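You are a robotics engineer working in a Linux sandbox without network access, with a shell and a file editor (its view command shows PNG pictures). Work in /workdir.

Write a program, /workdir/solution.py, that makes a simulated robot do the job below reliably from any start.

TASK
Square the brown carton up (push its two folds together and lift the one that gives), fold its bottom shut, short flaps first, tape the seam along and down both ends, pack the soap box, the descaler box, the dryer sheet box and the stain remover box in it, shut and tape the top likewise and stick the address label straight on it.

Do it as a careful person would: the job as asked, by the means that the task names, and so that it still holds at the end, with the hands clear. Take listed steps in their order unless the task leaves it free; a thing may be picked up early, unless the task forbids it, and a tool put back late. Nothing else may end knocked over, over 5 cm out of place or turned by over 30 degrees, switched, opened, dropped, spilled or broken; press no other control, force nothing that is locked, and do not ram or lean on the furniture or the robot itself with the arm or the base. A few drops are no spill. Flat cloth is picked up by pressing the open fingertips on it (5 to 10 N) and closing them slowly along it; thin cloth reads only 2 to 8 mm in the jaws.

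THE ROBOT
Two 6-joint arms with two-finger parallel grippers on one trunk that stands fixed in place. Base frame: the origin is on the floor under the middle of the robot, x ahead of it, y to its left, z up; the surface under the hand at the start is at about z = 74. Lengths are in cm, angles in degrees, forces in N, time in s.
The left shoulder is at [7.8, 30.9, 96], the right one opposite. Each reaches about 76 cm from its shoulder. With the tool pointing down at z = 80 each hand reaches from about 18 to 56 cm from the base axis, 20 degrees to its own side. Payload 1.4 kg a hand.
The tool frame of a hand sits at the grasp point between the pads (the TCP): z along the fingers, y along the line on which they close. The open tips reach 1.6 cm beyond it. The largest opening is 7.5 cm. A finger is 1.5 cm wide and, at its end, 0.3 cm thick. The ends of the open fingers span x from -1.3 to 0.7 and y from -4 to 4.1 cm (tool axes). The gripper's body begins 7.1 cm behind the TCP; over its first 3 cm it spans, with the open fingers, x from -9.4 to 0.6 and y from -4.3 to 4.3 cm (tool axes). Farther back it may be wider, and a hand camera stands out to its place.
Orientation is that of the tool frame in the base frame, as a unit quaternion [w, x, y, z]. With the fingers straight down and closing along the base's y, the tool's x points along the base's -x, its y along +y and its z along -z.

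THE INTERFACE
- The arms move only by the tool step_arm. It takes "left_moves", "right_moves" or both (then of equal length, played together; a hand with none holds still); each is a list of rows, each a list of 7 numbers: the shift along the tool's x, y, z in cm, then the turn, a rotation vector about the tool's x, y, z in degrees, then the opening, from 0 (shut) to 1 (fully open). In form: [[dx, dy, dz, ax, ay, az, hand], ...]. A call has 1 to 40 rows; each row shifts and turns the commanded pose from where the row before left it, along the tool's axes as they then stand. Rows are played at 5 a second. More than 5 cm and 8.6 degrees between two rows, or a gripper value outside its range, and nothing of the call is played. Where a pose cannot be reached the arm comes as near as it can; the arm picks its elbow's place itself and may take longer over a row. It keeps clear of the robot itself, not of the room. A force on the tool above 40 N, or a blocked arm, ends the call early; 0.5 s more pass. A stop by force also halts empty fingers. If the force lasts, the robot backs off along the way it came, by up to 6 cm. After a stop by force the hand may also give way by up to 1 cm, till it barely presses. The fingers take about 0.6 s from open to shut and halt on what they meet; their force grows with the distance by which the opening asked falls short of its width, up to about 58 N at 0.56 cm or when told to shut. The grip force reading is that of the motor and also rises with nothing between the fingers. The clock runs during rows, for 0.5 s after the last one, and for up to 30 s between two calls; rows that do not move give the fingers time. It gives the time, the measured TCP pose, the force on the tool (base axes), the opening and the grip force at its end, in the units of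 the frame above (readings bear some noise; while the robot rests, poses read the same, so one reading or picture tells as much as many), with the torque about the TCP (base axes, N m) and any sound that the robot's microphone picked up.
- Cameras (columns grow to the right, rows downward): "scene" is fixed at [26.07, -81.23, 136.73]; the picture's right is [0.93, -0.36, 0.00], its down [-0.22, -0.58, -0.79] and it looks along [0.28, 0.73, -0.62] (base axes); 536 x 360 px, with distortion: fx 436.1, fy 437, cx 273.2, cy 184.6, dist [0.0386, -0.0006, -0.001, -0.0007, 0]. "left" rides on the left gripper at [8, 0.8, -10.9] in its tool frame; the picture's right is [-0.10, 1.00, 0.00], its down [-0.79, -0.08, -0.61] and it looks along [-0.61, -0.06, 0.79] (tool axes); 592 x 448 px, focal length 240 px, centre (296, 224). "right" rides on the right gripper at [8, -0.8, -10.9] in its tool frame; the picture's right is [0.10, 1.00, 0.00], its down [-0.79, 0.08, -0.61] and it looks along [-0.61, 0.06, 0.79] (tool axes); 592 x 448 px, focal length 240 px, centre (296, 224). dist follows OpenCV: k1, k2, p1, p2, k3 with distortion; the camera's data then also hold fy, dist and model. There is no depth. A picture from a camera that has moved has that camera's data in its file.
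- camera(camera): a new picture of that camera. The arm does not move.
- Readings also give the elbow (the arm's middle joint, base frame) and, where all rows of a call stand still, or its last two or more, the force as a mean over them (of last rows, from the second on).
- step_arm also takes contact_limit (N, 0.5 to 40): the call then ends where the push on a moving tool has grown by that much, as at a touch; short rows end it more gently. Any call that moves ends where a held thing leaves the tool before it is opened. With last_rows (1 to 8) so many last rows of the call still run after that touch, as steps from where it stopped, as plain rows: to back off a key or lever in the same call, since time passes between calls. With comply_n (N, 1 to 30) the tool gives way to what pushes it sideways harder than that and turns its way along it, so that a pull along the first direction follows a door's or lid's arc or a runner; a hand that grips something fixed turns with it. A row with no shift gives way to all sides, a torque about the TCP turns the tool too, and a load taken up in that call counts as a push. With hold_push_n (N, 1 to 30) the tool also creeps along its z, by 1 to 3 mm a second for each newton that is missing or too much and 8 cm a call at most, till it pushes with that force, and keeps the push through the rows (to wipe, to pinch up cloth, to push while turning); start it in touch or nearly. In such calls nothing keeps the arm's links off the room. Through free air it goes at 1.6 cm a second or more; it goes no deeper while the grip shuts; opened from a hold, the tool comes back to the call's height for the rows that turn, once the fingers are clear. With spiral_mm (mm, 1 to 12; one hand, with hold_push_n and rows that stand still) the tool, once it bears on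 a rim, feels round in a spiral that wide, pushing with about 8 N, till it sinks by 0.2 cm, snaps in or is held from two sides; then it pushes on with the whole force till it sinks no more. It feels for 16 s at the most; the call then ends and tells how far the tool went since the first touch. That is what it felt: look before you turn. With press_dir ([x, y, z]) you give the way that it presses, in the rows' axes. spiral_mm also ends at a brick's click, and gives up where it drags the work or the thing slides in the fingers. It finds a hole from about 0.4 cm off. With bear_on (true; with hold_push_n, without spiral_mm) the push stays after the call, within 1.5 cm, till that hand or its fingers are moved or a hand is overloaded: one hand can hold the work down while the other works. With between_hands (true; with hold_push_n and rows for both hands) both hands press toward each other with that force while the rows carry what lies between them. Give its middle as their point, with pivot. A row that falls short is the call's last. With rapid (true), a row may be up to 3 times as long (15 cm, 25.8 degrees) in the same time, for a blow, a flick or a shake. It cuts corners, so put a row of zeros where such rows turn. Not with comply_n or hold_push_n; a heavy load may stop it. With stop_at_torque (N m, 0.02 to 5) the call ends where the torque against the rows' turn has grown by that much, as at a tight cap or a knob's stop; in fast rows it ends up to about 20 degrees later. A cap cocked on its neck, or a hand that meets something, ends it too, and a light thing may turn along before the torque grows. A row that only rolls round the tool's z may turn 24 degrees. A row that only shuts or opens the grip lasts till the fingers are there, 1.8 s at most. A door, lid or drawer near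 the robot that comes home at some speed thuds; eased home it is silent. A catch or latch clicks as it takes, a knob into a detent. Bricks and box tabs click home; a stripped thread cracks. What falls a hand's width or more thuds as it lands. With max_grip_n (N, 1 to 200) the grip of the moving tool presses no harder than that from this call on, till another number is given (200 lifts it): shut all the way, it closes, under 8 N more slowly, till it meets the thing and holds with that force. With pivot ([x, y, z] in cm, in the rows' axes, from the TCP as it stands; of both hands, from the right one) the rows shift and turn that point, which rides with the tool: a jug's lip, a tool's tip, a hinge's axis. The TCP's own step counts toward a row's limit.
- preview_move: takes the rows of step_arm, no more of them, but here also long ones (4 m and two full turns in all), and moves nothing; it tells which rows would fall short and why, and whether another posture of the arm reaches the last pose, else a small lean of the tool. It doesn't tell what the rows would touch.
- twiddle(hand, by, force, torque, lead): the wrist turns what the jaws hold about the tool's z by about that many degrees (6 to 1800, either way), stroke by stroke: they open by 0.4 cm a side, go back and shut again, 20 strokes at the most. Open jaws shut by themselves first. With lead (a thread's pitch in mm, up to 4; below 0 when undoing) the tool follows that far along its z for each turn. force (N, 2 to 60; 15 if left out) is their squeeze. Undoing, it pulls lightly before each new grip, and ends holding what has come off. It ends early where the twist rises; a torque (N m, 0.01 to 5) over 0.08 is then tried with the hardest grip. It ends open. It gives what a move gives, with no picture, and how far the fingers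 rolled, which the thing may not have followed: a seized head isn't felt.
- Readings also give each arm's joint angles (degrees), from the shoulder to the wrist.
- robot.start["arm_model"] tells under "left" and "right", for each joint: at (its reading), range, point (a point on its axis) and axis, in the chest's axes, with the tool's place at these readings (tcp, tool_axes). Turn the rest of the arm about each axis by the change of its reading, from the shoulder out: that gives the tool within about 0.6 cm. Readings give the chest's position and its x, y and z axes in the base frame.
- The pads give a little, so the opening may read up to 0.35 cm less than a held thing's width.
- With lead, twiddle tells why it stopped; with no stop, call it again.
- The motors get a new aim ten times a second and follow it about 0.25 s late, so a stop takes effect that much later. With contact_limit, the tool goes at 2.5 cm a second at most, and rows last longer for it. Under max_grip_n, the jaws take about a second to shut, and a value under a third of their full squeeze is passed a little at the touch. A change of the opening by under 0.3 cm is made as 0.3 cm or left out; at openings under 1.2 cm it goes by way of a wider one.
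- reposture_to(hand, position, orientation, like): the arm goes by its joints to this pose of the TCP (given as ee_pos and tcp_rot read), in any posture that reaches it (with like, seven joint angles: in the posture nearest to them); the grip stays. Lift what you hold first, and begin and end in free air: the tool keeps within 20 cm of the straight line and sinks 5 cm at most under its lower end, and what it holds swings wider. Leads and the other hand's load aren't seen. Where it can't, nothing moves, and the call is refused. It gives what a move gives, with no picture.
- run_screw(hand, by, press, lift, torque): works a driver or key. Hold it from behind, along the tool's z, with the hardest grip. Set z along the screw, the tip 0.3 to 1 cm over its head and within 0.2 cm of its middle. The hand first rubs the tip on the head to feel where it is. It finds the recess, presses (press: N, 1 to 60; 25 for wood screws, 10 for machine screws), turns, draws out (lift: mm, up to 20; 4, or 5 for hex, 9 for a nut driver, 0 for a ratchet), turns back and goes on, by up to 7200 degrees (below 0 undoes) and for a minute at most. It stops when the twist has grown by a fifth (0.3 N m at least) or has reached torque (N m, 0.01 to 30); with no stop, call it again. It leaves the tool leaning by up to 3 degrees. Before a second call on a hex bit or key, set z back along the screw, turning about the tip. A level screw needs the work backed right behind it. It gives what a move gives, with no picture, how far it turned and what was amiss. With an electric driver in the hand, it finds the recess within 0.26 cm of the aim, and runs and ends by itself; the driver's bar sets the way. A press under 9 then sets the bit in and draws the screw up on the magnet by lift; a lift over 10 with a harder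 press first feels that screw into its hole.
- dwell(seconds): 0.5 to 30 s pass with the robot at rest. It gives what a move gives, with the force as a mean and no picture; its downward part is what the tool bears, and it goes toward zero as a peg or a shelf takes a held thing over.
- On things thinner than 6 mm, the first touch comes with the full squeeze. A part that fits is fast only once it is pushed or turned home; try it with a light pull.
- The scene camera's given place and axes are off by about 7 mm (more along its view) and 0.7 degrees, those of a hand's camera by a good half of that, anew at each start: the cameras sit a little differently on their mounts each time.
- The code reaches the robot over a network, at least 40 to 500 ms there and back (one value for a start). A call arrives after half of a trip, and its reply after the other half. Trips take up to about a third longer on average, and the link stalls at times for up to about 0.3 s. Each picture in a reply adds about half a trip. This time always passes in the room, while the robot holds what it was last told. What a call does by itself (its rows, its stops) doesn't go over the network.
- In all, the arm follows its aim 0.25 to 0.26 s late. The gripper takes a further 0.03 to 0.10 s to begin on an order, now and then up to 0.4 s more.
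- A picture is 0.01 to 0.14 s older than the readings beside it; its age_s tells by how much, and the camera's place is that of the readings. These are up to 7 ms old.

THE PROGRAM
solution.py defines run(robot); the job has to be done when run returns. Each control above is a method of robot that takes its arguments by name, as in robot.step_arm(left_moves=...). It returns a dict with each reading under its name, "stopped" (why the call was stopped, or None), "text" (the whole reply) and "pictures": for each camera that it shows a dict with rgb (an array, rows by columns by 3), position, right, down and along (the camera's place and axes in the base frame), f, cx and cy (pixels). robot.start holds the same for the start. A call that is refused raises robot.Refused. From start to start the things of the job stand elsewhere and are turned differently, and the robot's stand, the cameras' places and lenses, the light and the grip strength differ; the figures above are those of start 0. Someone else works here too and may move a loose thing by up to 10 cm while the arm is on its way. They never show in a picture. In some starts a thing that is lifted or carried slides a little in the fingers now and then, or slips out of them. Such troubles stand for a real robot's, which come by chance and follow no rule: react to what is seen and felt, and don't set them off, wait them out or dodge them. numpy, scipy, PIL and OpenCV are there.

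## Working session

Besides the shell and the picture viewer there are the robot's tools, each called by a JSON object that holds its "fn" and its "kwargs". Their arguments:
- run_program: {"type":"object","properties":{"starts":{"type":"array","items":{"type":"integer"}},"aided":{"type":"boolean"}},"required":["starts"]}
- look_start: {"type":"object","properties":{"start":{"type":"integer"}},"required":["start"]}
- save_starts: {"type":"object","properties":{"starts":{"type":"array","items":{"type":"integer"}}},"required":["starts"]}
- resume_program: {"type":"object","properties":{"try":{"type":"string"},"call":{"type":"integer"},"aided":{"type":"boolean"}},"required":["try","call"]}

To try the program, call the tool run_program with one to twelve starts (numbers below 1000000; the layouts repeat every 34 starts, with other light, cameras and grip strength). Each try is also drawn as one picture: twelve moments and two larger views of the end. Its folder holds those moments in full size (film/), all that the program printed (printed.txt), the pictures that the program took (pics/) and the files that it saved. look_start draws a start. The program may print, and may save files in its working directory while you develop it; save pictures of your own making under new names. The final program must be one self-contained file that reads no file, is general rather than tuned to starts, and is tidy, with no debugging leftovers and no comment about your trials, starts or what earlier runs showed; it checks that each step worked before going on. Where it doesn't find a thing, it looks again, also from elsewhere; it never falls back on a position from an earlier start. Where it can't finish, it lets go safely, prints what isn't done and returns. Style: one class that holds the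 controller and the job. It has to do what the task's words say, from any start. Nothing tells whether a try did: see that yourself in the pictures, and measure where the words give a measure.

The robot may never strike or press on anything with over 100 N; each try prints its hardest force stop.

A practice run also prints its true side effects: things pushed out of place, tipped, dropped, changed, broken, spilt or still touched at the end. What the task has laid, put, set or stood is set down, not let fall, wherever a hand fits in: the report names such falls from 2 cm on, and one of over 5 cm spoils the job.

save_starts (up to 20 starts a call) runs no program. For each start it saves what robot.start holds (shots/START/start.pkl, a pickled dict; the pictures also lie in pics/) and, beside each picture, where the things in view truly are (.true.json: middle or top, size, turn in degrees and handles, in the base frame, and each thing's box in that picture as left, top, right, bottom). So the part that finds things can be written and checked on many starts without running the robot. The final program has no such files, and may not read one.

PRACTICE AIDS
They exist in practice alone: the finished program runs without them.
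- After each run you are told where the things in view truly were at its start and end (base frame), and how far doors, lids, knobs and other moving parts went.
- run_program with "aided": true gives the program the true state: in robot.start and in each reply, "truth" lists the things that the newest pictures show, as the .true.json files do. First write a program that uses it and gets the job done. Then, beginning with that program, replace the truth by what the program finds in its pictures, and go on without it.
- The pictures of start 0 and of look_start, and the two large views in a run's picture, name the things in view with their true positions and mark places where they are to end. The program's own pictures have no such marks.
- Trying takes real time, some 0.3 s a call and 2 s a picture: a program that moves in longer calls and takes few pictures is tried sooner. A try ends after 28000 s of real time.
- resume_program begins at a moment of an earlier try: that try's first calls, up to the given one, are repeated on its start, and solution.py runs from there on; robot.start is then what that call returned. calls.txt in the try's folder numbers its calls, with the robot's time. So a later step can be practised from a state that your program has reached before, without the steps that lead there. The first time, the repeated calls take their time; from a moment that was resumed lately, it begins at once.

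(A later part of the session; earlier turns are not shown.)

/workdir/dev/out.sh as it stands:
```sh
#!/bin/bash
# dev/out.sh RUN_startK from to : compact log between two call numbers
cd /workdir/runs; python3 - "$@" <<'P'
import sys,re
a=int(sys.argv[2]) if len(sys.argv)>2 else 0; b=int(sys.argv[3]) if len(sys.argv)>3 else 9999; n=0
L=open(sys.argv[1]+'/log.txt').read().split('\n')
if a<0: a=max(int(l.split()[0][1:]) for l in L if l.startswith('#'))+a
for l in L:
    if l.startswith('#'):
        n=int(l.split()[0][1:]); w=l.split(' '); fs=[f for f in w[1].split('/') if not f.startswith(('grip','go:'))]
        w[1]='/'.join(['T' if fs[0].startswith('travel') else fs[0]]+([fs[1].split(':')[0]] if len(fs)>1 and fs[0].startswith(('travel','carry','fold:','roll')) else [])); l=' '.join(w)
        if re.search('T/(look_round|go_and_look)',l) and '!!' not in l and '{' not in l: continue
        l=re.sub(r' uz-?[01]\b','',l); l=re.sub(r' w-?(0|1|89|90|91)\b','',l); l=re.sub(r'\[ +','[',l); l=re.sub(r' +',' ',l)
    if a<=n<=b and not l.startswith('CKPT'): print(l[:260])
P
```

```bash
cd /workdir && sed -n 700,1032p src/e_job.py
```

```text
        self.set_carton(vec(*place, self.centre[2]), rot(Z, yaw - start_yaw) @ self.axes)
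        self.see_carton()

    def turn_over(self):
        """Lift the carton by the rim of its open end, so that it swings round and hangs with that end up."""
        self.shift(self.spot, FOLD_YAW, 11.5)
        rim = 3.9
        for attempt in range(3):
            yaw, start = heading(self.axes[:, 0]), self.centre + self.axes[:, 2] * (rim if self.upper == OPEN else -rim)
            lowest = CARD + HALF_HIGH + rim
            way = [(start, yaw, -25, 4), (start, yaw, -25, 7)]
            way += [(vec(*(start + (vec(*self.spot, 0) - start) * t)[:2], TABLE + height), yaw + (FOLD_YAW - yaw) * t, 40 * t - 25, 7, push)
                    for t, height, push in ((0.3, 10.5, 0), (0.6, 12.5, 0), (1, 15, 0), (1, 15, 0), (1, 12, 0), (1, lowest + 0.8, 0), (1, lowest, 2))]
            self.carry(way)
            self.set_carton(vec(*self.spot, TABLE + lowest - rim), rot(Z, FOLD_YAW), upper=OPEN, lower=SHUT)
            self.see_how_it_lies()
            if self.upper == OPEN and self.axes[2, 2] > 0.5:
                return
        raise RuntimeError('the carton did not turn over')

    # ------------------------------------------------------------------ the boxes

    def set_box(self, name, place, yaw, size=None):
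        if size is not None:
            self.sizes[name] = size
        self.obstacles[name] = (vec(*place[:2], TABLE + self.sizes[name][2] / 2), rot(Z, yaw), self.sizes[name] / 2)

    def box_grips(self, packing):
        """Ways to take a box: (cost, (tip's place along the box, tilt, its heading, misalignment, lean across))."""
        if packing:
            return [(0, (-2.3, -23, turn, 0, 0)) for turn in (0, 180)]
        return [(0.03 * abs(tilt - 10) + 0.3 * abs(along) + 0.004 * skew**2 + 0.008 * lean**2, (along, tilt, turn, skew, lean))
                for along in (0.5, -1.5, 2) for tilt in (10, 25, 40, 53) for turn in (0, 180)
                for skew in (0, 15, -15, 30, -30) for lean in (0, 12, -12, 24, -24)]

    def box_poses(self, name, centre, frame, grip):
        """Tip poses above and at a box, and the box's pose in the hand once the jaws have aligned it."""
        along, tilt, turn, skew, lean = grip
        _, width, height = self.sizes[name]
        held = frame @ rot(Z, turn + skew) @ rot(X, lean)
        axes = held @ down(0, tilt)
        rise = max(1.6, height - 2, 0.6 + 0.03 * tilt) + 0.02 * abs(lean)
        tip = centre + frame @ rot(Z, turn) @ X * along + Z * (rise - height / 2)
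        opening = min(1, (width + 2.2 + 0.06 * (abs(skew) + abs(lean))) / 7.5)
        back = Z * 7 if tilt < 30 else Z * 5 - 4 * axes[:, 2]
        return [(tip + back, axes, opening), (tip, axes, opening)], (axes.T @ (centre - tip) * vec(1, 0, 1), axes.T @ held)

    def plan_grasp(self, hand, name, packing=False, pose=None, prefer=None):
        centre, frame = pose or self.obstacles[name][:2]
        options = self.box_grips(packing)
        chance = np.random.default_rng(self.misses[name]).random(len(options)) * 3 * (self.misses[name] > 1 and not packing)
        return self.choose(hand, [(cost + more - (grip == prefer), grip) for (cost, grip), more in zip(options, chance)],
                           lambda grip: self.box_poses(name, centre, frame, grip)[0][::-1], ignore=(name, 'arm'), room=0.6)

    def take_box(self, hand, name, packing=False):
        """Grasp and lift a box. Returns its pose in the hand, or None if that did not work."""
        grip = None
        for look in range(4):
            grip = self.plan_grasp(hand, name, packing, prefer=grip)
            if grip is None:
                return None
            (above, at), (offset, turn) = self.box_poses(name, *self.obstacles[name][:2], grip)
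            if look and norm(self.tip(hand) - above[0]) < 5.5 and norm(turn_between(self.aim(hand)[1], above[1])) < 35:
                break
            self.travel(hand, *self.need(hand, [(1, above), (0, (above[0] + 3 * Z, *above[1:]))], lambda pose: [pose], (name, 'arm')))
            self.see_box(hand, name)
        self.travel(hand, *above)
        if self.reach(hand, (at[0] + 0.45 * (above[0] - at[0]),), at, within=1.2):
            self.grip(hand, 0, max_grip_n=BOX_GRIP)
            self.move(**{hand: [(at[0] + 3 * Z, None), (above[0], None)]}, step=2)
        if abs(self.gap(hand) - self.sizes[name][1]) > 0.7:
            if self.command[hand][2] == 0 and self.gap(hand) > 2.8:
                self.move(**{hand: (at[0], None)}, step=2)
            self.grip(hand, 1)
            self.move(**{hand: above[:2]}, step=2)
            self.misses[name] += 1
            self.find_box(name)
            return None
        del self.obstacles[name]
        self.load[hand] = np.array([[*(TIP + offset + turn[:, 0] * side * 2), 3.2] for side in (-1, 1)])
        return offset, turn

    def drop_pose(self, held, centre, frame, opening=0):
        axes = frame @ held[1].T
        return centre - axes @ held[0], axes, opening

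    def let_go(self, hand, name, spare):
        self.load[hand] = EMPTY
        self.move(**{hand: (None, None, (self.sizes[name][1] + spare) / 7.5)}, wait=3)

    def move_box(self, hand, name, places):
        """Take a box to the best of the (cost, (x, y, yaw)) places that is free."""
        held = self.take_box(hand, name)
        if held is None:
            return False
        height, opening = TABLE + self.sizes[name][2] / 2 + 0.3, min(1, (self.sizes[name][1] + 2) / 7.5)

        def poses(place):
            return [self.drop_pose(held, vec(*place[:2], height + rise), rot(Z, place[2]), opening) for rise in (0, 7)]

        place = self.choose(hand, [(cost, (x, y, yaw + turn)) for cost, (x, y, yaw) in places for turn in (0, 180)],
                            poses, ignore=('table', 'arm'), room=1)
        if place is None:
            raise RuntimeError(f'there is no free place for the {name}')
        at, above = poses(place)
        self.travel(hand, *above[:2])
        self.reach(hand, at[:2])
        self.let_go(hand, name, 2)
        self.set_box(name, place, place[2])
        self.move(**{hand: (above[0] + 2 * Z, None)}, step=2)
        return True

    def outline_of(self, name, pose=None):
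        """Points round a box's foot."""
        centre, axes = pose or self.obstacles[name][:2]
        return centre + (FOOT * self.sizes[name] / 2) @ axes.T

    def needed_space(self):
        """Blocks of the space in which the carton is squared up, moved and turned."""
        yaw, u = heading(self.axes[:, 0]), self.axes[:, 0]
        start, goal = vec(*self.centre[:2], TABLE) + 7.5 * u, vec(*self.spot, TABLE)
        space = [(start + 13 * u, rot(Z, yaw), vec(4.5, 5, 9))] + [(goal, rot(Z, a), vec(12.5, 10, 9)) for a in (FOLD_YAW, TAPE_YAW)]
        space.append((vec(*self.folding_spot[:2], TABLE), rot(Z, FOLD_YAW), vec(14.5, 10, 9)))
        for t in np.linspace(0, 1, 5):
            middle, frame = start + (vec(*self.lying_spot, TABLE) - start) * t, rot(Z, yaw + (FOLD_YAW - yaw) * t)
            space += [(middle, frame, vec(11.5, 13.4, 9)), (middle + 13 * frame[:, 0], frame, vec(4.5, 4.5, 9))]
        return space

    def free_places(self, name, xs, ys, yaws, keep_off=()):
        """(cost, place) for the places on the bare table that leave room round the box."""
        places, others = [], [box for other, box in self.obstacles.items() if other != name]
        for place in ((x, y, yaw) for x in xs for y in ys for yaw in yaws if x > self.table_edge + 5):
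            foot = self.outline_of(name, (vec(*place[:2], TABLE + 0.5), rot(Z, place[2])))
            room = box_distance(foot, *others).min()
            if room > 1.5 and foot[:, 0].min() > self.table_edge + 1 and (not keep_off or box_distance(foot, *keep_off).min() > 1):
                places.append((0.6 * max(0, 4 - room)**2 + 0.3 * max(0, self.table_edge + 9 - place[0]), place))
        return places

    def grasp_cost(self, hand, name, packing=False, pose=None):
        self.plan_grasp(hand, name, packing, pose)
        return self.chosen_cost

    def clear_space(self):
        """Set aside the boxes that are in the way, or that the standing carton would put out of reach."""
        space, flat = self.needed_space(), self.obstacles['carton']
        standing = (vec(*self.spot, TABLE + 9), np.eye(3), vec(8, 11, 9))
        for attempt in range(16):
            self.obstacles['carton'] = standing
            waiting = [name for name in BOXES if box_distance(self.outline_of(name), *space).min() < 0
                       or (self.obstacles[name][0][1] < 0 and min(self.grasp_cost(hand, name) for hand in OTHER) > 6)]
            self.obstacles['carton'] = flat
            if not waiting:
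                return
            cost, hand, name = min((self.grasp_cost(hand, name) + 4 * (hand == RIGHT), hand, name) for hand in OTHER for name in waiting)
            here = self.obstacles[name][0]
            places = self.free_places(name, range(26, 58, 3), range(-2, 40, 3), range(-60, 61, 30), space)
            self.fetch(hand, name, lambda: self.move_box(hand, name, [(cost + 0.03 * norm(place[:2] - here[:2]), place) for cost, place in places]))
        raise RuntimeError('the boxes could not be set aside')

    def fetch(self, hand, name, action):
        """Do something with a box; if it has left the fingers on the way, find it again."""
        self.park(OTHER[hand])
        try:
            action()
        except Lost:
            self.grip(hand, 1)
            self.find_box(name)

    def handover_places(self, name):
        """Places beside the carton from which the right hand can take a box for packing."""
        places = []
        for cost, place in self.free_places(name, range(26, 53, 3), range(-6, 10, 3), (-30, -45, -15, 0, 15)):
            pose = (vec(*place[:2], TABLE + self.sizes[name][2] / 2), rot(Z, place[2]))
            if self.grasp_cost(RIGHT, name, True, pose) < 2.5:
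                places.append((cost + self.chosen_cost + 0.05 * abs(place[1]), place))
        return places

    def put_in(self, name):
        """Lower a box into the emptiest quarter of the carton, the hand leaning towards the carton's middle."""
        end, side = min(QUARTERS, key=lambda quarter: round(self.filled[quarter], 1))
        held = self.take_box(RIGHT, name, packing=True)
        if held is None:
            return
        _, width, height = self.sizes[name]
        along = self.axes @ rot(Z, 90 + 90 * end)

        def pose(u, v, rise, lean):
            frame = along @ rot(X, -lean * side * end)
            corner = self.centre + self.axes @ vec(u * end, v * side, 0)
            corner[2] = TABLE + FLOOR + rise
            return self.drop_pose(held, corner + frame @ vec(0, -side * end * width / 2, height / 2), frame)[:2]

        edge, lean = (0.2, 2) if side > 0 else (1.4, 20)
        way = [pose(3.2, -width / 2, 18.5, -14 * side), pose(3.2, 0.8 * (side > 0) - width / 2, 8, -3 * side), pose(5.1, edge, 5, lean)]
        with suppress(Lost):
            self.travel(RIGHT, *way[0])
            self.move(right=way[1:] + [pose(5.1, edge, 1, lean), pushing(RIGHT, *pose(5.1, edge, 0, lean), -3 * Z)], step=1.2, turn=5, wait=1)
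        placed = len(self.load[RIGHT])
        self.let_go(RIGHT, name, 0.9)
        if box_distance(self.tip(RIGHT), self.obstacles['carton']) < 0:
            self.move(right=[pose for pose in way[::-1] if pose[0][2] > self.tip(RIGHT)[2]], step=1.5, turn=5)
        self.travel(RIGHT, *way[0], 1)
        shares = self.see_inside(name)
        if placed:
            self.filled[end, side] += 1
        elif sum(shares) > 0.1:
            self.filled = {quarter: self.filled[quarter] + part for quarter, part in zip(QUARTERS, shares)}
        self.see_carton()
        if not placed and sum(shares) <= 0.1:
            self.find_box(name)

    def pack(self):
        for attempt in range(30):
            waiting = [name for name in BOXES if name in self.obstacles]
            if not waiting:
                return
            ready = [name for name in waiting if self.obstacles[name][0][1] < 12 and self.grasp_cost(RIGHT, name, True) < 4]
            if ready:
                self.fetch(RIGHT, ready[0], lambda: self.put_in(ready[0]))
                continue
            cost, hand, name = min((self.grasp_cost(hand, name) + 4 * (hand == RIGHT) + 0.5 * waiting.index(name), hand, name)
                                   for hand in OTHER for name in waiting)
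            self.fetch(hand, name, lambda: self.move_box(hand, name, self.handover_places(name)))
        raise RuntimeError('not all boxes could be packed')

    def park(self, hand):
        p, axes = PARKED[hand]
        if norm(self.tip(hand) - p) > 3:
            self.travel(hand, p, axes, 1)

    # ------------------------------------------------------------------ the label

    def set_label(self, x, y, yaw):
        self.label = (vec(x, y, TABLE + LABEL_HEIGHT), yaw)
        self.obstacles['feeder'] = (self.label[0] + rot(Z, yaw) @ FEEDER[0], rot(Z, yaw), FEEDER[1])
        self.obstacles['label'] = (self.label[0], rot(Z, yaw), LABEL / 2 + 0.7)

    def take_label(self):
        """Pinch the end of the label that stands out of the feeder and peel it off."""
        goal, laid = self.at(LABEL[0] / 2 - 1.6, LABEL_SIDE, LID + 1), self.axes @ rot(Z, 180)
        options = [(0.1 * abs(pitch - 25) + 0.05 * abs(swing), rot(Y, pitch) @ rot(Z, swing) @ down(0, 90, roll))
                   for pitch in (25, 32, 40, 50) for swing in (0, 20, -20, 40, -40) for roll in (90, -90)]

        def on_label(x, z=0):
            return self.label[0] + rot(Z, self.label[1]) @ vec(x + 1.6 - LABEL[0] / 2, 0, z)

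        def poses(tool):
            axes = rot(Z, self.label[1]) @ tool
            return [(on_label(0) - 4 * axes[:, 2], axes, 0.45), (on_label(0), axes, 0.45), (goal, laid @ tool, 0)]

        self.label_tool = self.need(LEFT, options, poses, ignore=('feeder', 'label', 'carton', 'arm'))
        for look in range(3):
            before = poses(self.label_tool)[0]
            self.travel(LEFT, *before)
            self.see_label()
            if norm(poses(self.label_tool)[0][0] - self.tip(LEFT)) < 2:
                break
        self.reach(LEFT, *poses(self.label_tool)[:2], step=1)
        self.grip(LEFT, 0, max_grip_n=200)
        del self.obstacles['label']
        self.move(left=[(on_label(x, z), None) for x, z in ((-1, 1), (-4, 3), (-9, 10))], step=1)
        self.load[LEFT] = np.array([[*(TIP + self.label_tool.T @ vec(*p)), 3.8] for p in ((3, 0, -1.5), (6, 0, -4.5))])

    def stick_label(self):
        """Let the label's free end down on the lid, lay the rest and press it on all over."""
        axes, free = self.axes @ rot(Z, 180) @ self.label_tool, LABEL[0] - 1.6

        def held(rise, back=0):
            return self.at(np.sqrt(free**2 - min(rise, 7)**2) - LABEL[0] / 2 + back, LABEL_SIDE, LID + rise), axes

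        options = [(0.02 * abs(tilt - 30) + 0.01 * abs(yaw + 30), self.axes @ down(yaw, tilt))
                   for tilt in (15, 30, 45) for yaw in range(-120, 1, 30)]
        tool = self.choose(RIGHT, options, lambda axes: [(self.at(u, LABEL_SIDE, w), axes, 0) for u, w in ((-13, 6), (5, 1))],
                           ignore=('carton', 'arm'))

        def dab(u, v, opening):
            above = (self.at(u, LABEL_SIDE + v, LID + 1.3), tool, opening)
            return [above, (*pushing(RIGHT, self.at(u, LABEL_SIDE + v, LID + 0.1), tool, -7 * Z), opening)] + [(None, None)] * 2 + [above]

        self.travel(RIGHT, self.at(-13, LABEL_SIDE, 6), tool, 0)
        self.travel(LEFT, *held(11))
        self.load[LEFT] = EMPTY
        self.move(left=[held(rise) for rise in (7, 5.5, 4, 2.5, 1.5)], step=0.8, wait=1)
        self.move(right=[(self.at(-5, LABEL_SIDE, 4), None)] + dab(-4.8, 0, 0) + dab(-3.2, 0, 0) + dab(-1.6, 0, 0)[:-1], step=1)
        self.move(left=(*held(1.6), 0.2), wait=2)
        self.move(left=[held(1.6, 3), held(3, 8)], step=1)
        self.move(left=held(8, 14))
        self.move(right=dab(-1.6, 0, 0)[-1:] + [p for u in np.arange(0, 5, 1.6) for p in dab(u, 0, 0)], step=1.2)
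        self.move(right=(self.at(-12, LABEL_SIDE, 10), None))

    def return_gun(self):
        def arrival(grip, pose):
            return 0 if norm((pose - self.gun_home)[:2]) < 1.5 and abs(wrap(pose[2] - self.gun_home[2])) < 8 else np.inf

        self.bring_gun(arrival)
        self.lay_gun_down()
        for hand in OTHER:
            self.park(hand)

    def free_hands(self, *hands):
        """Let go and draw back from the work."""
        for hand in hands:
            if len(self.load[hand]) and hand == RIGHT and 'handle' not in self.obstacles:
                self.put_gun_down()
            elif self.clearance(hand, self.joints(hand), self.command[hand][2], ('arm',)) < 1.5:
                self.move(**{hand: (self.tip(hand), self.pose(hand)[1], max(0.4, self.command[hand][2]))}, wait=1)
                self.move(**{hand: (self.tip(hand) + (6 * Z - 4 * self.pose(hand)[1][:, 2]) * (self.tip(hand)[2] < 100), None)}, step=2)

    def work(self):
        """Do the job step by step. Where a step fails, let go and tell what is left."""
        shut = [self.fold_flaps, self.turn_for_taping, self.fold_near_flap, self.shut_far_flap]
        job = {'square the carton up': [self.survey, self.clear_space, self.square_up],
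               'fold its bottom shut': [self.bring_to_work_spot, self.stand_up, *shut],
               'tape its bottom': [self.tape],
               'pack the boxes': [self.turn_over, self.pack],
               'fold its top shut': shut,
               'tape its top': [self.tape],
               'stick the label on': [self.take_label, self.stick_label],
               'put the tape gun back': [self.return_gun]}
        for index, steps in enumerate(job.values()):
            try:
                for step in steps:
                    step()
            except RuntimeError as trouble:
                print(f'Stopped because {trouble}. Not done: {", ".join(list(job)[index:])}.')
                with suppress(RuntimeError):
                    self.free_hands(LEFT, RIGHT)
                return
        print('The carton is packed, taped and labelled.')


def run(robot):
    Packer(robot).work()
```

```bash
cd /workdir && cat src/c_control.py && sed -n 95,157p src/a_base.py
```

```text
class Lost(RuntimeError):
    """What a hand held has left it."""


class Packer:
    def __init__(self, robot):
        self.robot = robot
        self.reading = robot.start
        self.errors = SimpleNamespace(mean=np.zeros(30), spread=np.diag(ERRORS**2))
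        self.command = {hand: (*self.read_pose(hand), 1.0) for hand in OTHER}
        self.load = {hand: EMPTY for hand in OTHER}  # balls round what a hand holds
        self.obstacles = {}
        self.skew = FLAT_SKEW
        self.heard = ''
        self.sizes = dict(BOXES)  # length, width and height as the boxes lie
        self.misses = dict.fromkeys(BOXES, 0)
        self.filled = dict.fromkeys(QUARTERS, 0)
        self.casts = {}
        self.random = np.random.default_rng(0)
        for hand in OTHER:  # the offsets turn the tool much more than they shift it
            links = np.zeros((3, 30))
            links[:, OFFSETS[hand]] = jacobian(hand, inverse(hand, vec(40, MOUNT[hand][1] / 2, 86), down())[0])[3:]
            self.learn(links, np.full(3, 0.5), ZERO)

    # ------------------------------------------------------------------ moving

    def learn(self, links, play, value, doubt=0):
        """Take in that links @ errors, but for some play, has this value."""
        mean, spread = self.errors.mean, self.errors.spread
        expected = links @ spread @ links.T + np.diag(play**2)
        gain = spread @ links.T @ np.linalg.inv(expected)
        self.errors = SimpleNamespace(mean=mean + gain @ (value - links @ mean),
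                                      spread=spread + gain @ (doubt - expected) @ gain.T + 0.0003 * np.diag(ERRORS**2))

    def correct(self, hand, tcp, axes, sign=1):
        """The true pose that goes with a read one or, with sign -1, the other way round."""
        q = inverse(hand, tcp, axes)[0]
        (p0, p1), (r0, r1), _ = forward(hand, [q, q + sign * self.errors.mean[OFFSETS[hand]]])
        return tcp + p1 - p0, r1 @ r0.T @ axes

    def read_pose(self, hand, reading=None):
        reading = reading or self.reading
        w, x, y, z = reading[hand + '_tcp_rot']
        return vec(*reading[hand + '_ee_pos']), Rotation.from_quat([x, y, z, w]).as_matrix()

    def pose(self, hand):
        return self.correct(hand, *self.read_pose(hand))

    def aim(self, hand, point=TIP):
        """Where the point is told to be, with the tool's axes and opening."""
        tcp, axes = self.correct(hand, *self.command[hand][:2])
        return tcp + axes @ point, axes, self.command[hand][2]

    def tip(self, hand, point=TIP):
        tcp, axes = self.pose(hand)
        return tcp + axes @ point

    def gap(self, hand):
        return self.reading[hand + '_finger_gap']

    def force(self, hand):
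        return vec(*self.reading[hand + '_force'])

    def play(self, paths, **options):
        """Play lists of (tcp, axes, opening), one entry a row. False if the robot was stopped."""
        first = 0
        while first < len(next(iter(paths.values()))):
            poses = {hand: list(accumulate(path[first:first + 40], one_row, initial=self.command[hand])) for hand, path in paths.items()}
            rows = {hand + '_moves': [np.r_[a[1].T @ (b[0] - a[0]), turn_between(a[1], b[1]), np.clip(b[2], 0, 1)].tolist()
                                      for a, b in zip(way, way[1:])] for hand, way in poses.items()}
            try:
                before, self.reading = self.reading, self.robot.step_arm(**rows, **options)
            except self.robot.Refused as refusal:
                raise RuntimeError(f'a move was refused: {refusal}')
            self.heard += self.reading.get('heard') or ''
            ended = re.search(r'(?:stopped in|as far as the arm can:) row (\d+)', self.reading['text'])
            played = int(ended[1]) if ended else 40
            first += played
            for hand, way in poses.items():
                self.command[hand] = way[min(played, len(way) - 1)]
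            if stop := self.reading['stopped']:
                self.renew_aims({hand: self.reading if hand in paths else before for hand in OTHER}, [hand for hand in OTHER if hand not in paths])
                for hand in OTHER:
                    if len(self.load[hand]) and f'({hand} hand): the held thing left' in stop:
                        self.load[hand] = EMPTY
                        raise Lost(f'the {hand} hand lost what it held')
                return False
        return True

    def renew_aims(self, readings, still):
        """A stop has set both aims to where the hands stood. Fix them there; a hand that held still then bears on as before."""
        aims = {hand: self.aim(hand) for hand in still}
        for hand, reading in readings.items():
            self.command[hand] = (*self.read_pose(hand, reading), self.command[hand][2])
            with suppress(self.robot.Refused):
                self.reading = self.robot.reposture_to(hand=hand, position=reading[hand + '_ee_pos'], orientation=reading[hand + '_tcp_rot'],
                                                       like=reading[hand + '_joint angles'])
        for hand, aim in aims.items():
            if norm(aim[0] - self.aim(hand)[0]) > 1.2:
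                self.move(**{hand: aim}, step=1)

    def move(self, left=None, right=None, step=3, turn=7, wait=0, point=TIP, **options):
        """Straight moves through waypoints (place of the point, axes, opening); None keeps a part."""
        ways = {hand: way if isinstance(way, list) else [way]
                for hand, way in ((LEFT, left), (RIGHT, right)) if way is not None}
        paths, wanted = {hand: [] for hand in ways}, {hand: self.aim(hand, point) for hand in ways}
        for index in range(max(map(len, ways.values()))):
            legs = {}
            for hand, way in ways.items():
                p, axes, opening = wanted[hand] = [old if new is None else new for new, old in
                                                   zip((*way[min(index, len(way) - 1)], None, None), wanted[hand])]
                p0, r0, g0 = (paths[hand] or [self.command[hand]])[-1]
                p1, r1 = self.correct(hand, p - axes @ point, axes, -1)
                legs[hand] = p0 + r0 @ point, p1 + r1 @ point - p0 - r0 @ point, r0, turn_between(r0, r1), g0, opening - g0
            count = max(max(norm(shift) / step, norm(rotvec) / turn, (norm(shift) + np.radians(norm(rotvec)) * norm(point)) / 4.9, 1)
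                        for _, shift, _, rotvec, _, _ in legs.values())
            for hand, (p, shift, axes, rotvec, opening, widening) in legs.items():
                for t in np.linspace(0, 1, int(np.ceil(count - 1e-6)) + 1)[1:]:
                    turned = axes @ spin(rotvec * t)
                    paths[hand].append((*within_reach(hand, p + shift * t - turned @ point, turned), opening + widening * t))
        return self.play({hand: path + path[-1:] * wait for hand, path in paths.items()}, **options)

    def reach(self, hand, *way, step=1.5, free=1, within=np.inf):
        """Go through the waypoints, making good at each what the friction of the joints leaves. False if held back."""
        lag = ZERO
        for p, *rest in way:
            for attempt in range(3):
                self.move(**{hand: (p + lag, *rest)}, step=step, turn=4.5 * step, wait=1)
                error = (p - self.tip(hand)) * free
                if norm(error) < 0.5:
                    break
                lag = np.clip(lag + 0.8 * error, -3, 3)
            if norm(error) > within:
                return False
        return True

    def grip(self, hand, opening, **options):
        return self.move(**{hand: (None, None, opening)}, wait=2, **options)

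    def feel_table(self, hand):
        """Learn the hand's height from a fingertip that is pressed on the table."""
        tcp, axes = self.read_pose(hand)
        corner = min((vec(x, side * (self.gap(hand) / 2 + 0.3), TIP[2]) for x in (-1, 0.6) for side in (-1, 1)), key=lambda c: axes[2] @ c)
        links = np.zeros((1, 30))
        links[0, OFFSETS[hand]] = jacobian(hand, inverse(hand, tcp, axes)[0], corner)[5]
        height = self.tip(hand, corner)[2]
        self.trace(f'table {hand} {height - TABLE:.2f} lag {height - self.aim(hand, corner)[0][2]:.2f}')
        if height - self.aim(hand, corner)[0][2] > 0.6 and abs(height - TABLE) < 1.2:
            self.learn(links, vec(0.12), vec(TABLE - tcp[2] - axes[2] @ corner))

    def balls(self, hand, joints, opening):
        """Centres and radii of balls that cover the arm, the hand and its load."""
        fingers = FINGER_BALLS + vec(0, 3.75 * opening, 0, 0)
        tool = np.vstack([fingers, fingers * vec(1, -1, 1, 1), HAND_BALLS, self.load[hand]])
        tcp, axes, links = forward(hand, joints)
        centres = tcp[..., None, :] + tool[:, :3] @ np.swapaxes(axes, -1, -2)
        return np.concatenate([centres, links], -2), np.r_[tool[:, 3], LINK_RADII]

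    def posture(self, hand, p, axes, point=TIP):
        """The joint angles that bring the point to p, and how far the motors then are from their limits."""
        q, margin = inverse(hand, p - axes @ point, axes)
        read = q - self.errors.mean[OFFSETS[hand]]
        return q, margin + min((read - LOWEST).min(), (HIGHEST - read).min()) - min((q - LOWEST).min(), (HIGHEST - q).min())

    def joints(self, hand):
        return inverse(hand, *self.command[hand][:2])[0] + self.errors.mean[OFFSETS[hand]]

    def clearance(self, hand, joints, opening, ignore=()):
        """Distance of the arm in these postures from everything known."""
        centres, radii = self.balls(hand, joints, opening)
        room = np.full(centres.shape[:-1], 20.0)
        if 'arm' not in ignore:
            other, other_radii = self.balls(OTHER[hand], self.joints(OTHER[hand]), self.command[OTHER[hand]][2])
            flat = centres.reshape(-1, 3)
            squares = (flat**2).sum(1)[:, None] + (other**2).sum(1) - 2 * flat @ other.T
            room = (np.sqrt(np.maximum(squares, 0)) - other_radii).min(1).reshape(room.shape) - 1.5
        if 'table' not in ignore:
            room = np.minimum(room, centres[..., 2] - TABLE)
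        room = np.minimum(room, box_distance(centres, *TRUNK, *[box for name, box in self.obstacles.items() if name not in ignore]))
        return (room - radii).min(-1)

    def route(self, hand, goal, opening):
        """Joint corners of a short way to the goal posture that keeps clear of things, or None."""
        start = self.joints(hand)
        weight = vec(1, 1, 1, 0.5, 0.4, 0.25)
        allowed = min(1.5, self.clearance(hand, np.array([start, goal]), opening).min() - 0.4)

        def rate(vias):
            ends = np.broadcast_to([start, goal], (len(vias), 2, 6))
            corners = np.concatenate([ends[:, :1], vias, ends[:, 1:]], 1)
            legs = np.diff(corners, axis=1)
            lengths = norm(legs * weight)
            samples = corners[:, :-1, None] + legs[:, :, None] * np.linspace(0, 1, 13)[1:, None]
            room = self.clearance(hand, samples.reshape(-1, 6), opening).reshape(samples.shape[:3])
            nearness = (np.maximum(3.5 - room, 0).mean(2) * lengths).sum(1)
            cost, worst = lengths.sum(1) + 3 * nearness, room.min((1, 2))
            if len(self.load[hand]):  # what is held is carried low
                tcp, axes, _ = forward(hand, samples[:, :, 1::2].reshape(len(vias), -1, 6))
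                middle = tcp + axes @ self.load[hand][:, :3].mean(0)
                cost += ((middle[:, 1:, 2] - TABLE) * (norm(np.diff(middle, axis=1)) + np.repeat(lengths, 6, 1)[:, 1:] / 20)).sum(1) / 4
            return cost + 300 * np.maximum(allowed - worst, 0), worst

        best = start + (goal - start) * vec(0.25, 0.5, 0.75)[:, None]
        (cost,), (worst,) = rate(best[None])
        for attempt in range(24):
            if (worst > 3 and not len(self.load[hand])) or (attempt >= 8 and worst >= allowed):
                break
            spread = (20, 14, 10, 7, 5, 12, 4, 3)[attempt % 8] / weight
            noise = self.random.normal(size=(50, 3, 6)) * 0.5 + self.random.normal(size=(50, 1, 6)) * 0.7
            vias = np.clip(best + noise * spread * self.random.random((50, 3, 1)), LOWEST + 7, HIGHEST - 7)
            costs, worsts = rate(vias)
            i = costs.argmin()
            if costs[i] < cost:
                best, cost, worst = vias[i], costs[i], worsts[i]
        return np.vstack([start, best, goal]) if worst >= allowed else None

    def travel(self, hand, p, axes, opening=None, point=TIP, speed=1.0):
        """Go through free air to a pose, round whatever is in the way."""
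        opening = self.command[hand][2] if opening is None else opening
        goal, margin = self.posture(hand, p, axes, point)
        corners = self.route(hand, goal, max(opening, self.command[hand][2])) if margin > -3 else None
        if corners is None:
            raise RuntimeError(f'the {hand} arm has no clear way to {np.round(p)}')
        fine = np.vstack([corners[0]] + [np.linspace(a, b, 40)[1:] for a, b in zip(corners, corners[1:])])
        tcp, r, _ = forward(hand, fine)
        turned = np.degrees(Rotation.from_matrix(np.swapaxes(r[:-1], 1, 2) @ r[1:]).magnitude())
        rows = np.r_[0, np.cumsum(np.maximum(norm(np.diff(tcp, axis=0)) / 4.2, turned / 7.8) / speed + 1e-6)]
        picks = np.linspace(0, rows[-1], int(rows[-1]) + 2)[1:]
        tcp, r, _ = forward(hand, np.column_stack([np.interp(picks, rows, joint) for joint in fine.T]))
        if not self.move(**{hand: [(*pose, opening) for pose in zip(tcp, r)]}, step=4.9, turn=8.5, point=ZERO):
            raise RuntimeError(f'the {hand} arm was stopped on its way')
    shoulder = MOUNT[hand] + 2 * outward
    elbow = shoulder + UPPER_ARM * ray(q[1])
    wrist = elbow + FOREARM * forearm + ELBOW_OFFSET * ray(q[1] + q[2] - 90)
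    ahead, under, side = ray(pitch), ray(pitch + 90), np.stack([-s[0], c[0], 0 * s[0]], -1)
    swung = c[4, ..., None] * side + s[4, ..., None] * ahead
    axes = np.stack([c[5, ..., None] * under + s[5, ..., None] * swung, c[5, ..., None] * swung - s[5, ..., None] * under,
                     c[4, ..., None] * ahead - s[4, ..., None] * side], -1)
    links = ([wrist + 3.7 * ahead, wrist + WRIST * ahead - 5.3 * under] + [wrist - d * forearm for d in (0, 7, 14, 21)]
             + [shoulder + t * (elbow - shoulder) for t in (1, 0.7, 0.4)])
    return wrist + WRIST * ahead + axes @ FLANGE, axes, np.stack(links, -2)


def inverse(hand, tcp, axes, farthest=np.inf):
    """Joint angles for a TCP pose, and how far they stay inside their limits."""
    w = tcp - axes @ FLANGE - MOUNT[hand]
    yaw = heading(w)
    m = rot(Z, -yaw) @ axes
    pitch = (heading((m[2, 2], m[0, 2])) + 90) % 360 - 90
    out, up = np.hypot(w[0], w[1]) - 2 - WRIST * sin(pitch), w[2] - WRIST * cos(pitch)
    span, lower = min(np.hypot(out, up), farthest), np.hypot(FOREARM, ELBOW_OFFSET)
    bend = np.degrees(np.arccos(np.clip((span**2 - UPPER_ARM**2 - lower**2) / (2 * UPPER_ARM * lower), -1, 1)))
    shoulder = heading((up, out)) - heading((UPPER_ARM + lower * cos(bend), lower * sin(bend)))
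    elbow = bend + heading((FOREARM, ELBOW_OFFSET))
    q = vec(yaw, shoulder, elbow, pitch - shoulder - elbow,
            -np.degrees(np.arcsin(np.clip(m[1, 2], -1, 1))), heading((m[1, 1], m[1, 0])))
    return q, min((q - LOWEST).min(), (HIGHEST - q).min()) - 5 * max(0, span - UPPER_ARM - lower)


def within_reach(hand, tcp, axes):
    """The pose itself or, where joints would be at their ends, the one that the arm takes instead."""
    return forward(hand, np.clip(inverse(hand, tcp, axes, STRETCH)[0], LOWEST + 1, HIGHEST - 1))[:2]


def one_row(start, goal):
    """As much of the way between two poses (tcp, axes, opening) as one row may go."""
    shift, turn = goal[0] - start[0], turn_between(start[1], goal[1])
    part = 1 / max(1, norm(shift) / 4.98, norm(turn) / 8.58)
    return start[0] + part * shift, start[1] @ spin(part * turn), goal[2]


def jacobian(hand, joints, point=ZERO):
    """Turn of the tool and shift of a point on it, for a degree of each joint."""
    tcp, r, _ = forward(hand, np.vstack([joints, joints + 0.01 * np.eye(6)]))
    at = tcp + r @ point
    return np.vstack([Rotation.from_matrix(r[1:] @ r[0].T).as_rotvec(degrees=True).T, (at[1:] - at[0]).T]) / 0.01


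def pushing(hand, p, axes, force, moment=ZERO, point=TIP, max_lag=30):
    """Aim at which the soft arm, with its point held at p, exerts this force and moment (N cm)."""
    q = inverse(hand, p - axes @ point, axes)[0]
    rates = jacobian(hand, q, point)
    lag = np.degrees(np.r_[moment, np.degrees(force)] @ rates / STIFFNESS)
    excess = max(1, np.abs(lag).max() / max_lag, norm(rates[:3] @ lag) / MOST_LAG[0], norm(rates[3:] @ lag) / MOST_LAG[1])
    tcp, r, _ = forward(hand, q + lag / excess)
    return tcp + r @ point, r


def box_distance(points, *boxes):
    """Distance of each point from the nearest of the boxes (centre, axes, half size)."""
    centres, axes, halves = map(np.array, zip(*boxes))
    d = np.abs(np.swapaxes(axes, 1, 2) @ (points.reshape(-1, 3).T - centres[..., None])) - halves[..., None]
    return (np.sqrt((np.maximum(d, 0)**2).sum(1)) + np.minimum(d.max(1), 0)).min(0).reshape(points.shape[:-1])
```

```bash
cd /workdir && dev/out.sh 082_start18 160 222
```

```text
#160 reach:518 R[54.2 -43.7 75.9] e3.3 F5 g7.46 C[44.7 -20.1 86.6] y144 sk2 
#161 reach:518 R[54. -43.8 75. ] e3.5 F7 g7.46 C[44.7 -20.1 86.6] y144 sk2 
#162 grasp_gun:1454 R[52.4 -43.3 74.4] e1.9 F3 g2.18 C[44.7 -20.1 86.6] y144 sk2 
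#163 bring_gun:1486 R[53.9 -43.8 77.8] e2.2 F5 g2.18 C[44.7 -20.1 86.6] y144 sk2 
#164 take_gun:1510 R[53.6 -43.9 79.3] e3.1 F5 g2.18 C[44.7 -20.1 86.6] y144 sk2 
#165 T/take_gun R[57.4 -34.1 105.5] e3.4 F5 g2.18 C[44.7 -20.2 86.6] y144 sk2 ft4 
   saw carton: moved [1.3 0.7 0. ] err [ 0.7 -0.1 -0.2] yaw -0.4 skew 1.5 flaps [92.4 88.5] q0.90
#168 roll:1529/tape_seam R[58.8 -27.6 105.4] e3.0 F6 g2.18 C[44.7 -20.2 86.6] y144 sk2 ft4 
#169 roll:1529/tape_seam R[57.9 -27. 105.3] e5.5 F8 g2.18 C[44.7 -20.2 86.6] y144 sk2 ft4 {'heard': 'rip'}
#170 roll:1529/tape_seam R[57.3 -26.6 106.5] e5.6 F9 g2.18 C[44.7 -20.2 86.6] y144 sk2 ft4 {'heard': 'rip'}
#171 roll:1529/tape_seam R[55.1 -25.2 108.4] e5.2 F8 g2.18 C[44.7 -20.2 86.6] y144 sk2 ft4 
#172 roll:1529/tape_seam R[54.6 -24.7 109.1] e3.2 F5 g2.18 C[44.6 -20.2 86.6] y144 sk2 ft4 
#173 roll:1529/tape_seam R[52.7 -23.2 111.7] e4.0 F6 g2.18 C[44.6 -20.2 86.6] y144 sk2 ft4 
#174 roll:1529/tape_seam R[50.8 -21.8 112. ] e3.7 F3 g2.18 C[44.6 -20.2 86.6] y144 sk2 ft4 
#175 roll:1529/tape_seam R[50.3 -21.9 110.8] e5.0 F7 g2.18 C[44.6 -20.2 86.6] y144 sk2 ft4 
       give 0.1
#176 roll:1529/tape_seam R[50.7 -22. 110.8] e5.0 F7 g2.18 C[44.6 -20.2 86.6] y144 sk2 ft4 {'heard': 'rip'}
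       give 0.0
#177 roll:1529/tape_seam R[49.8 -20.8 110.5] e6.0 F6 g2.18 C[44.6 -20.3 86.6] y144 sk2 ft4 
       give 0.1
#178 roll:1529/tape_seam R[49. -20.2 110.5] e6.1 F8 g2.18 C[44.6 -20.3 86.6] y144 sk2 ft4 {'heard': 'rip'}
       give 0.1
#179 roll:1529/tape_seam R[48.7 -20. 110.5] e6.2 F7 g2.18 C[44.6 -20.3 86.6] y144 sk2 ft5 
       give 0.1
#180 roll:1529/tape_seam R[46.4 -18.4 110.5] e6.2 F7 g2.18 C[44.6 -20.3 86.6] y144 sk2 ft5 {'heard': 'rip'}
       give 0.1
#181 roll:1529/tape_seam R[46.3 -18.3 110.7] e1.7 F1 g2.18 C[44.6 -20.3 86.6] y144 sk2 ft5 
       give -0.1
#182 tape_seam:1584 L[33. -8.7 94.4] e0.3 F4 g0.00 C[44.9 -19.9 86.6] y144 sk2 
#183 T/tape_seam L[43.2 -11.6 95.2] e0.3 F6 g0.00 C[44.9 -19.9 86.6] y145 sk2 
#184 tape_seam:1586 L[43.4 -11.7 92.6] e7.8 F13 g0.00 C[44.9 -19.9 86.6] y144 sk2 
#185 roll:1529/tape_seam R[46.3 -18.3 110.7] e6.0 F7 g2.18 C[44.9 -19.9 86.6] y144 sk2 
       give 0.0
#186 roll:1529/tape_seam R[46.4 -18.5 110.7] e5.9 F6 g2.18 C[44.9 -19.9 86.6] y144 sk2 
       give 0.1
#187 roll:1529/tape_seam R[46.6 -18.6 110.7] e5.9 F8 g2.18 C[44.9 -19.9 86.6] y144 sk2 
       give 0.1
#188 roll:1529/tape_seam R[41.6 -15.2 109.3] e7.4 F6 g2.18 C[44.9 -19.9 86.6] y144 sk2 
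       give 0.1
#189 roll:1529/tape_seam R[41.2 -14.7 109.2] e7.4 F7 g2.18 C[44.9 -19.9 86.6] y144 sk2 
       give 0.1
#190 roll:1529/tape_seam R[41.2 -14.6 109.5] e7.6 F0 g2.18 C[44.9 -19.8 86.6] y144 sk2 {'stopped': 'stopped in row 2 (right hand): the arm was blocked; the commanded pose is now the measured one', 'stopped in row 2 (right hand)': 'the arm was blocked; the comm
#191 reposture left moved 0.5 dt 1.0 
#192 reposture right moved 0.1 dt 1.0 
#193 renew_aims:490 L[43.5 -11.8 92.6] e7.8 F13 g0.00 C[44.9 -19.8 86.6] y144 sk2 
       give -0.3
#194 roll:1529/tape_seam R[35.2 -10.3 108. ] e6.7 F8 g2.18 C[44.9 -19.8 86.6] y144 sk2 
       give 0.0
#195 roll:1529/tape_seam R[35.6 -10.3 107.8] e6.7 F7 g2.18 C[44.9 -19.8 86.6] y144 sk2 
       give 0.3
#196 roll:1529/tape_seam R[35.9 -10.3 107.9] e7.0 F8 g2.18 C[44.9 -19.8 86.6] y144 sk2 {'heard': 'snap, rip'}
       give 0.3
#197 roll:1529/tape_seam R[32.3 -7.4 107.4] e6.0 F6 g2.18 C[44.9 -19.8 86.6] y144 sk2 {'heard': 'rip'}
       give -0.1
#198 roll:1529/tape_seam R[29.8 -5.9 107.5] e4.2 F5 g2.18 C[44.9 -19.8 86.6] y144 sk2 {'heard': 'rip'}
       give -0.2
#199 roll:1529/tape_seam R[29.3 -5.7 107.7] e1.8 F2 g2.18 C[44.9 -19.8 86.6] y144 sk2 
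#200 roll:1529/tape_seam R[26.7 -3.7 107.2] e2.5 F4 g2.18 C[44.9 -19.8 86.6] y144 sk2 
#201 roll:1529/tape_seam R[26.8 -4.1 107. ] e2.5 F3 g2.18 C[44.9 -19.8 86.6] y144 sk2 
#202 roll:1529/tape_seam R[26.3 -3.9 104.2] e2.2 F3 g2.18 C[44.9 -19.8 86.6] y144 sk2 
#203 roll:1529/tape_seam R[27.3 -5.1 104.3] e2.8 F9 g2.18 C[45.8 -19.7 86.6] y148 sk2 
#204 roll:1529/tape_seam R[27.7 -4.7 103.9] e2.8 F6 g2.18 C[45.8 -19.7 86.6] y148 sk2 {'heard': 'rip'}
#205 roll:1529/tape_seam R[27.8 -4.5 102.5] e2.7 F6 g2.18 C[45.8 -19.7 86.6] y148 sk2 {'heard': 'rip'}
#206 roll:1529/tape_seam R[27.9 -4.4 101.1] e2.7 F7 g2.18 C[45.8 -19.7 86.6] y148 sk2 {'heard': 'rip'}
#207 roll:1529/tape_seam R[27.8 -4.4 99.9] e2.7 F5 g2.18 C[45.8 -19.7 86.6] y148 sk2 
#208 roll:1529/tape_seam R[27.2 -4.6 100.5] e2.4 F6 g2.18 C[45.8 -19.7 86.6] y148 sk2 
#209 roll:1529/tape_seam R[26.1 -3.2 100.9] e2.3 F5 g2.18 C[45.8 -19.7 86.6] y148 sk2 
#210 roll:1529/tape_seam R[20.9 0.1 103.3] e1.9 F4 g2.18 C[45.8 -19.7 86.6] y148 sk2 {'heard': 'snap'}
#211 roll:1529/tape_seam R[23.9 -2.2 109.6] e2.4 F6 g2.18 C[45.8 -19.7 86.6] y148 sk2 
#212 roll:1529/tape_seam R[32.2 -8.3 113.6] e3.8 F4 g2.18 C[45.8 -19.7 86.6] y148 sk2 
#213 tape_seam:1593 L[43.2 -11.7 93.6] e0.2 F1 g0.00 C[45.8 -19.7 86.6] y148 sk2 
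#214 tape_seam:1594 L[42.3 -5.6 97. ] e0.2 F5 g0.00 C[45.8 -19.7 86.6] y148 sk2 
       tape [whole False
#215 T/put_gun_down R[54.5 -43. 84.9] e2.2 F4 g2.18 C[45.8 -19.8 86.6] y148 sk2 
#216 T/put_gun_down R[53.7 -43.9 80.5] e2.1 F5 g2.18 C[45.7 -19.8 86.6] y148 sk2 
#217 lay_gun_down:1470 R[53.3 -43.4 74.6] e0.7 F2 g2.18 C[45.7 -19.8 86.6] y148 sk2 
#218 release_gun:1466 R[53.5 -43.6 74.7] e0.4 F1 g7.50 C[44.8 -19.1 86.6] y145 sk2 
#219 release_gun:1467 R[53.7 -41.3 80.5] e0.9 F5 g7.50 C[44.2 -18.3 86.6] y143 sk2 
   saw carton: moved [-0.3  1.6  0. ] err [ 0.9 -0.4 -0.2] yaw -0.1 skew -0.0 flaps [88.2 85.4] q0.88
       tape [0.6 1. ] bare [0.4 0. ]
```

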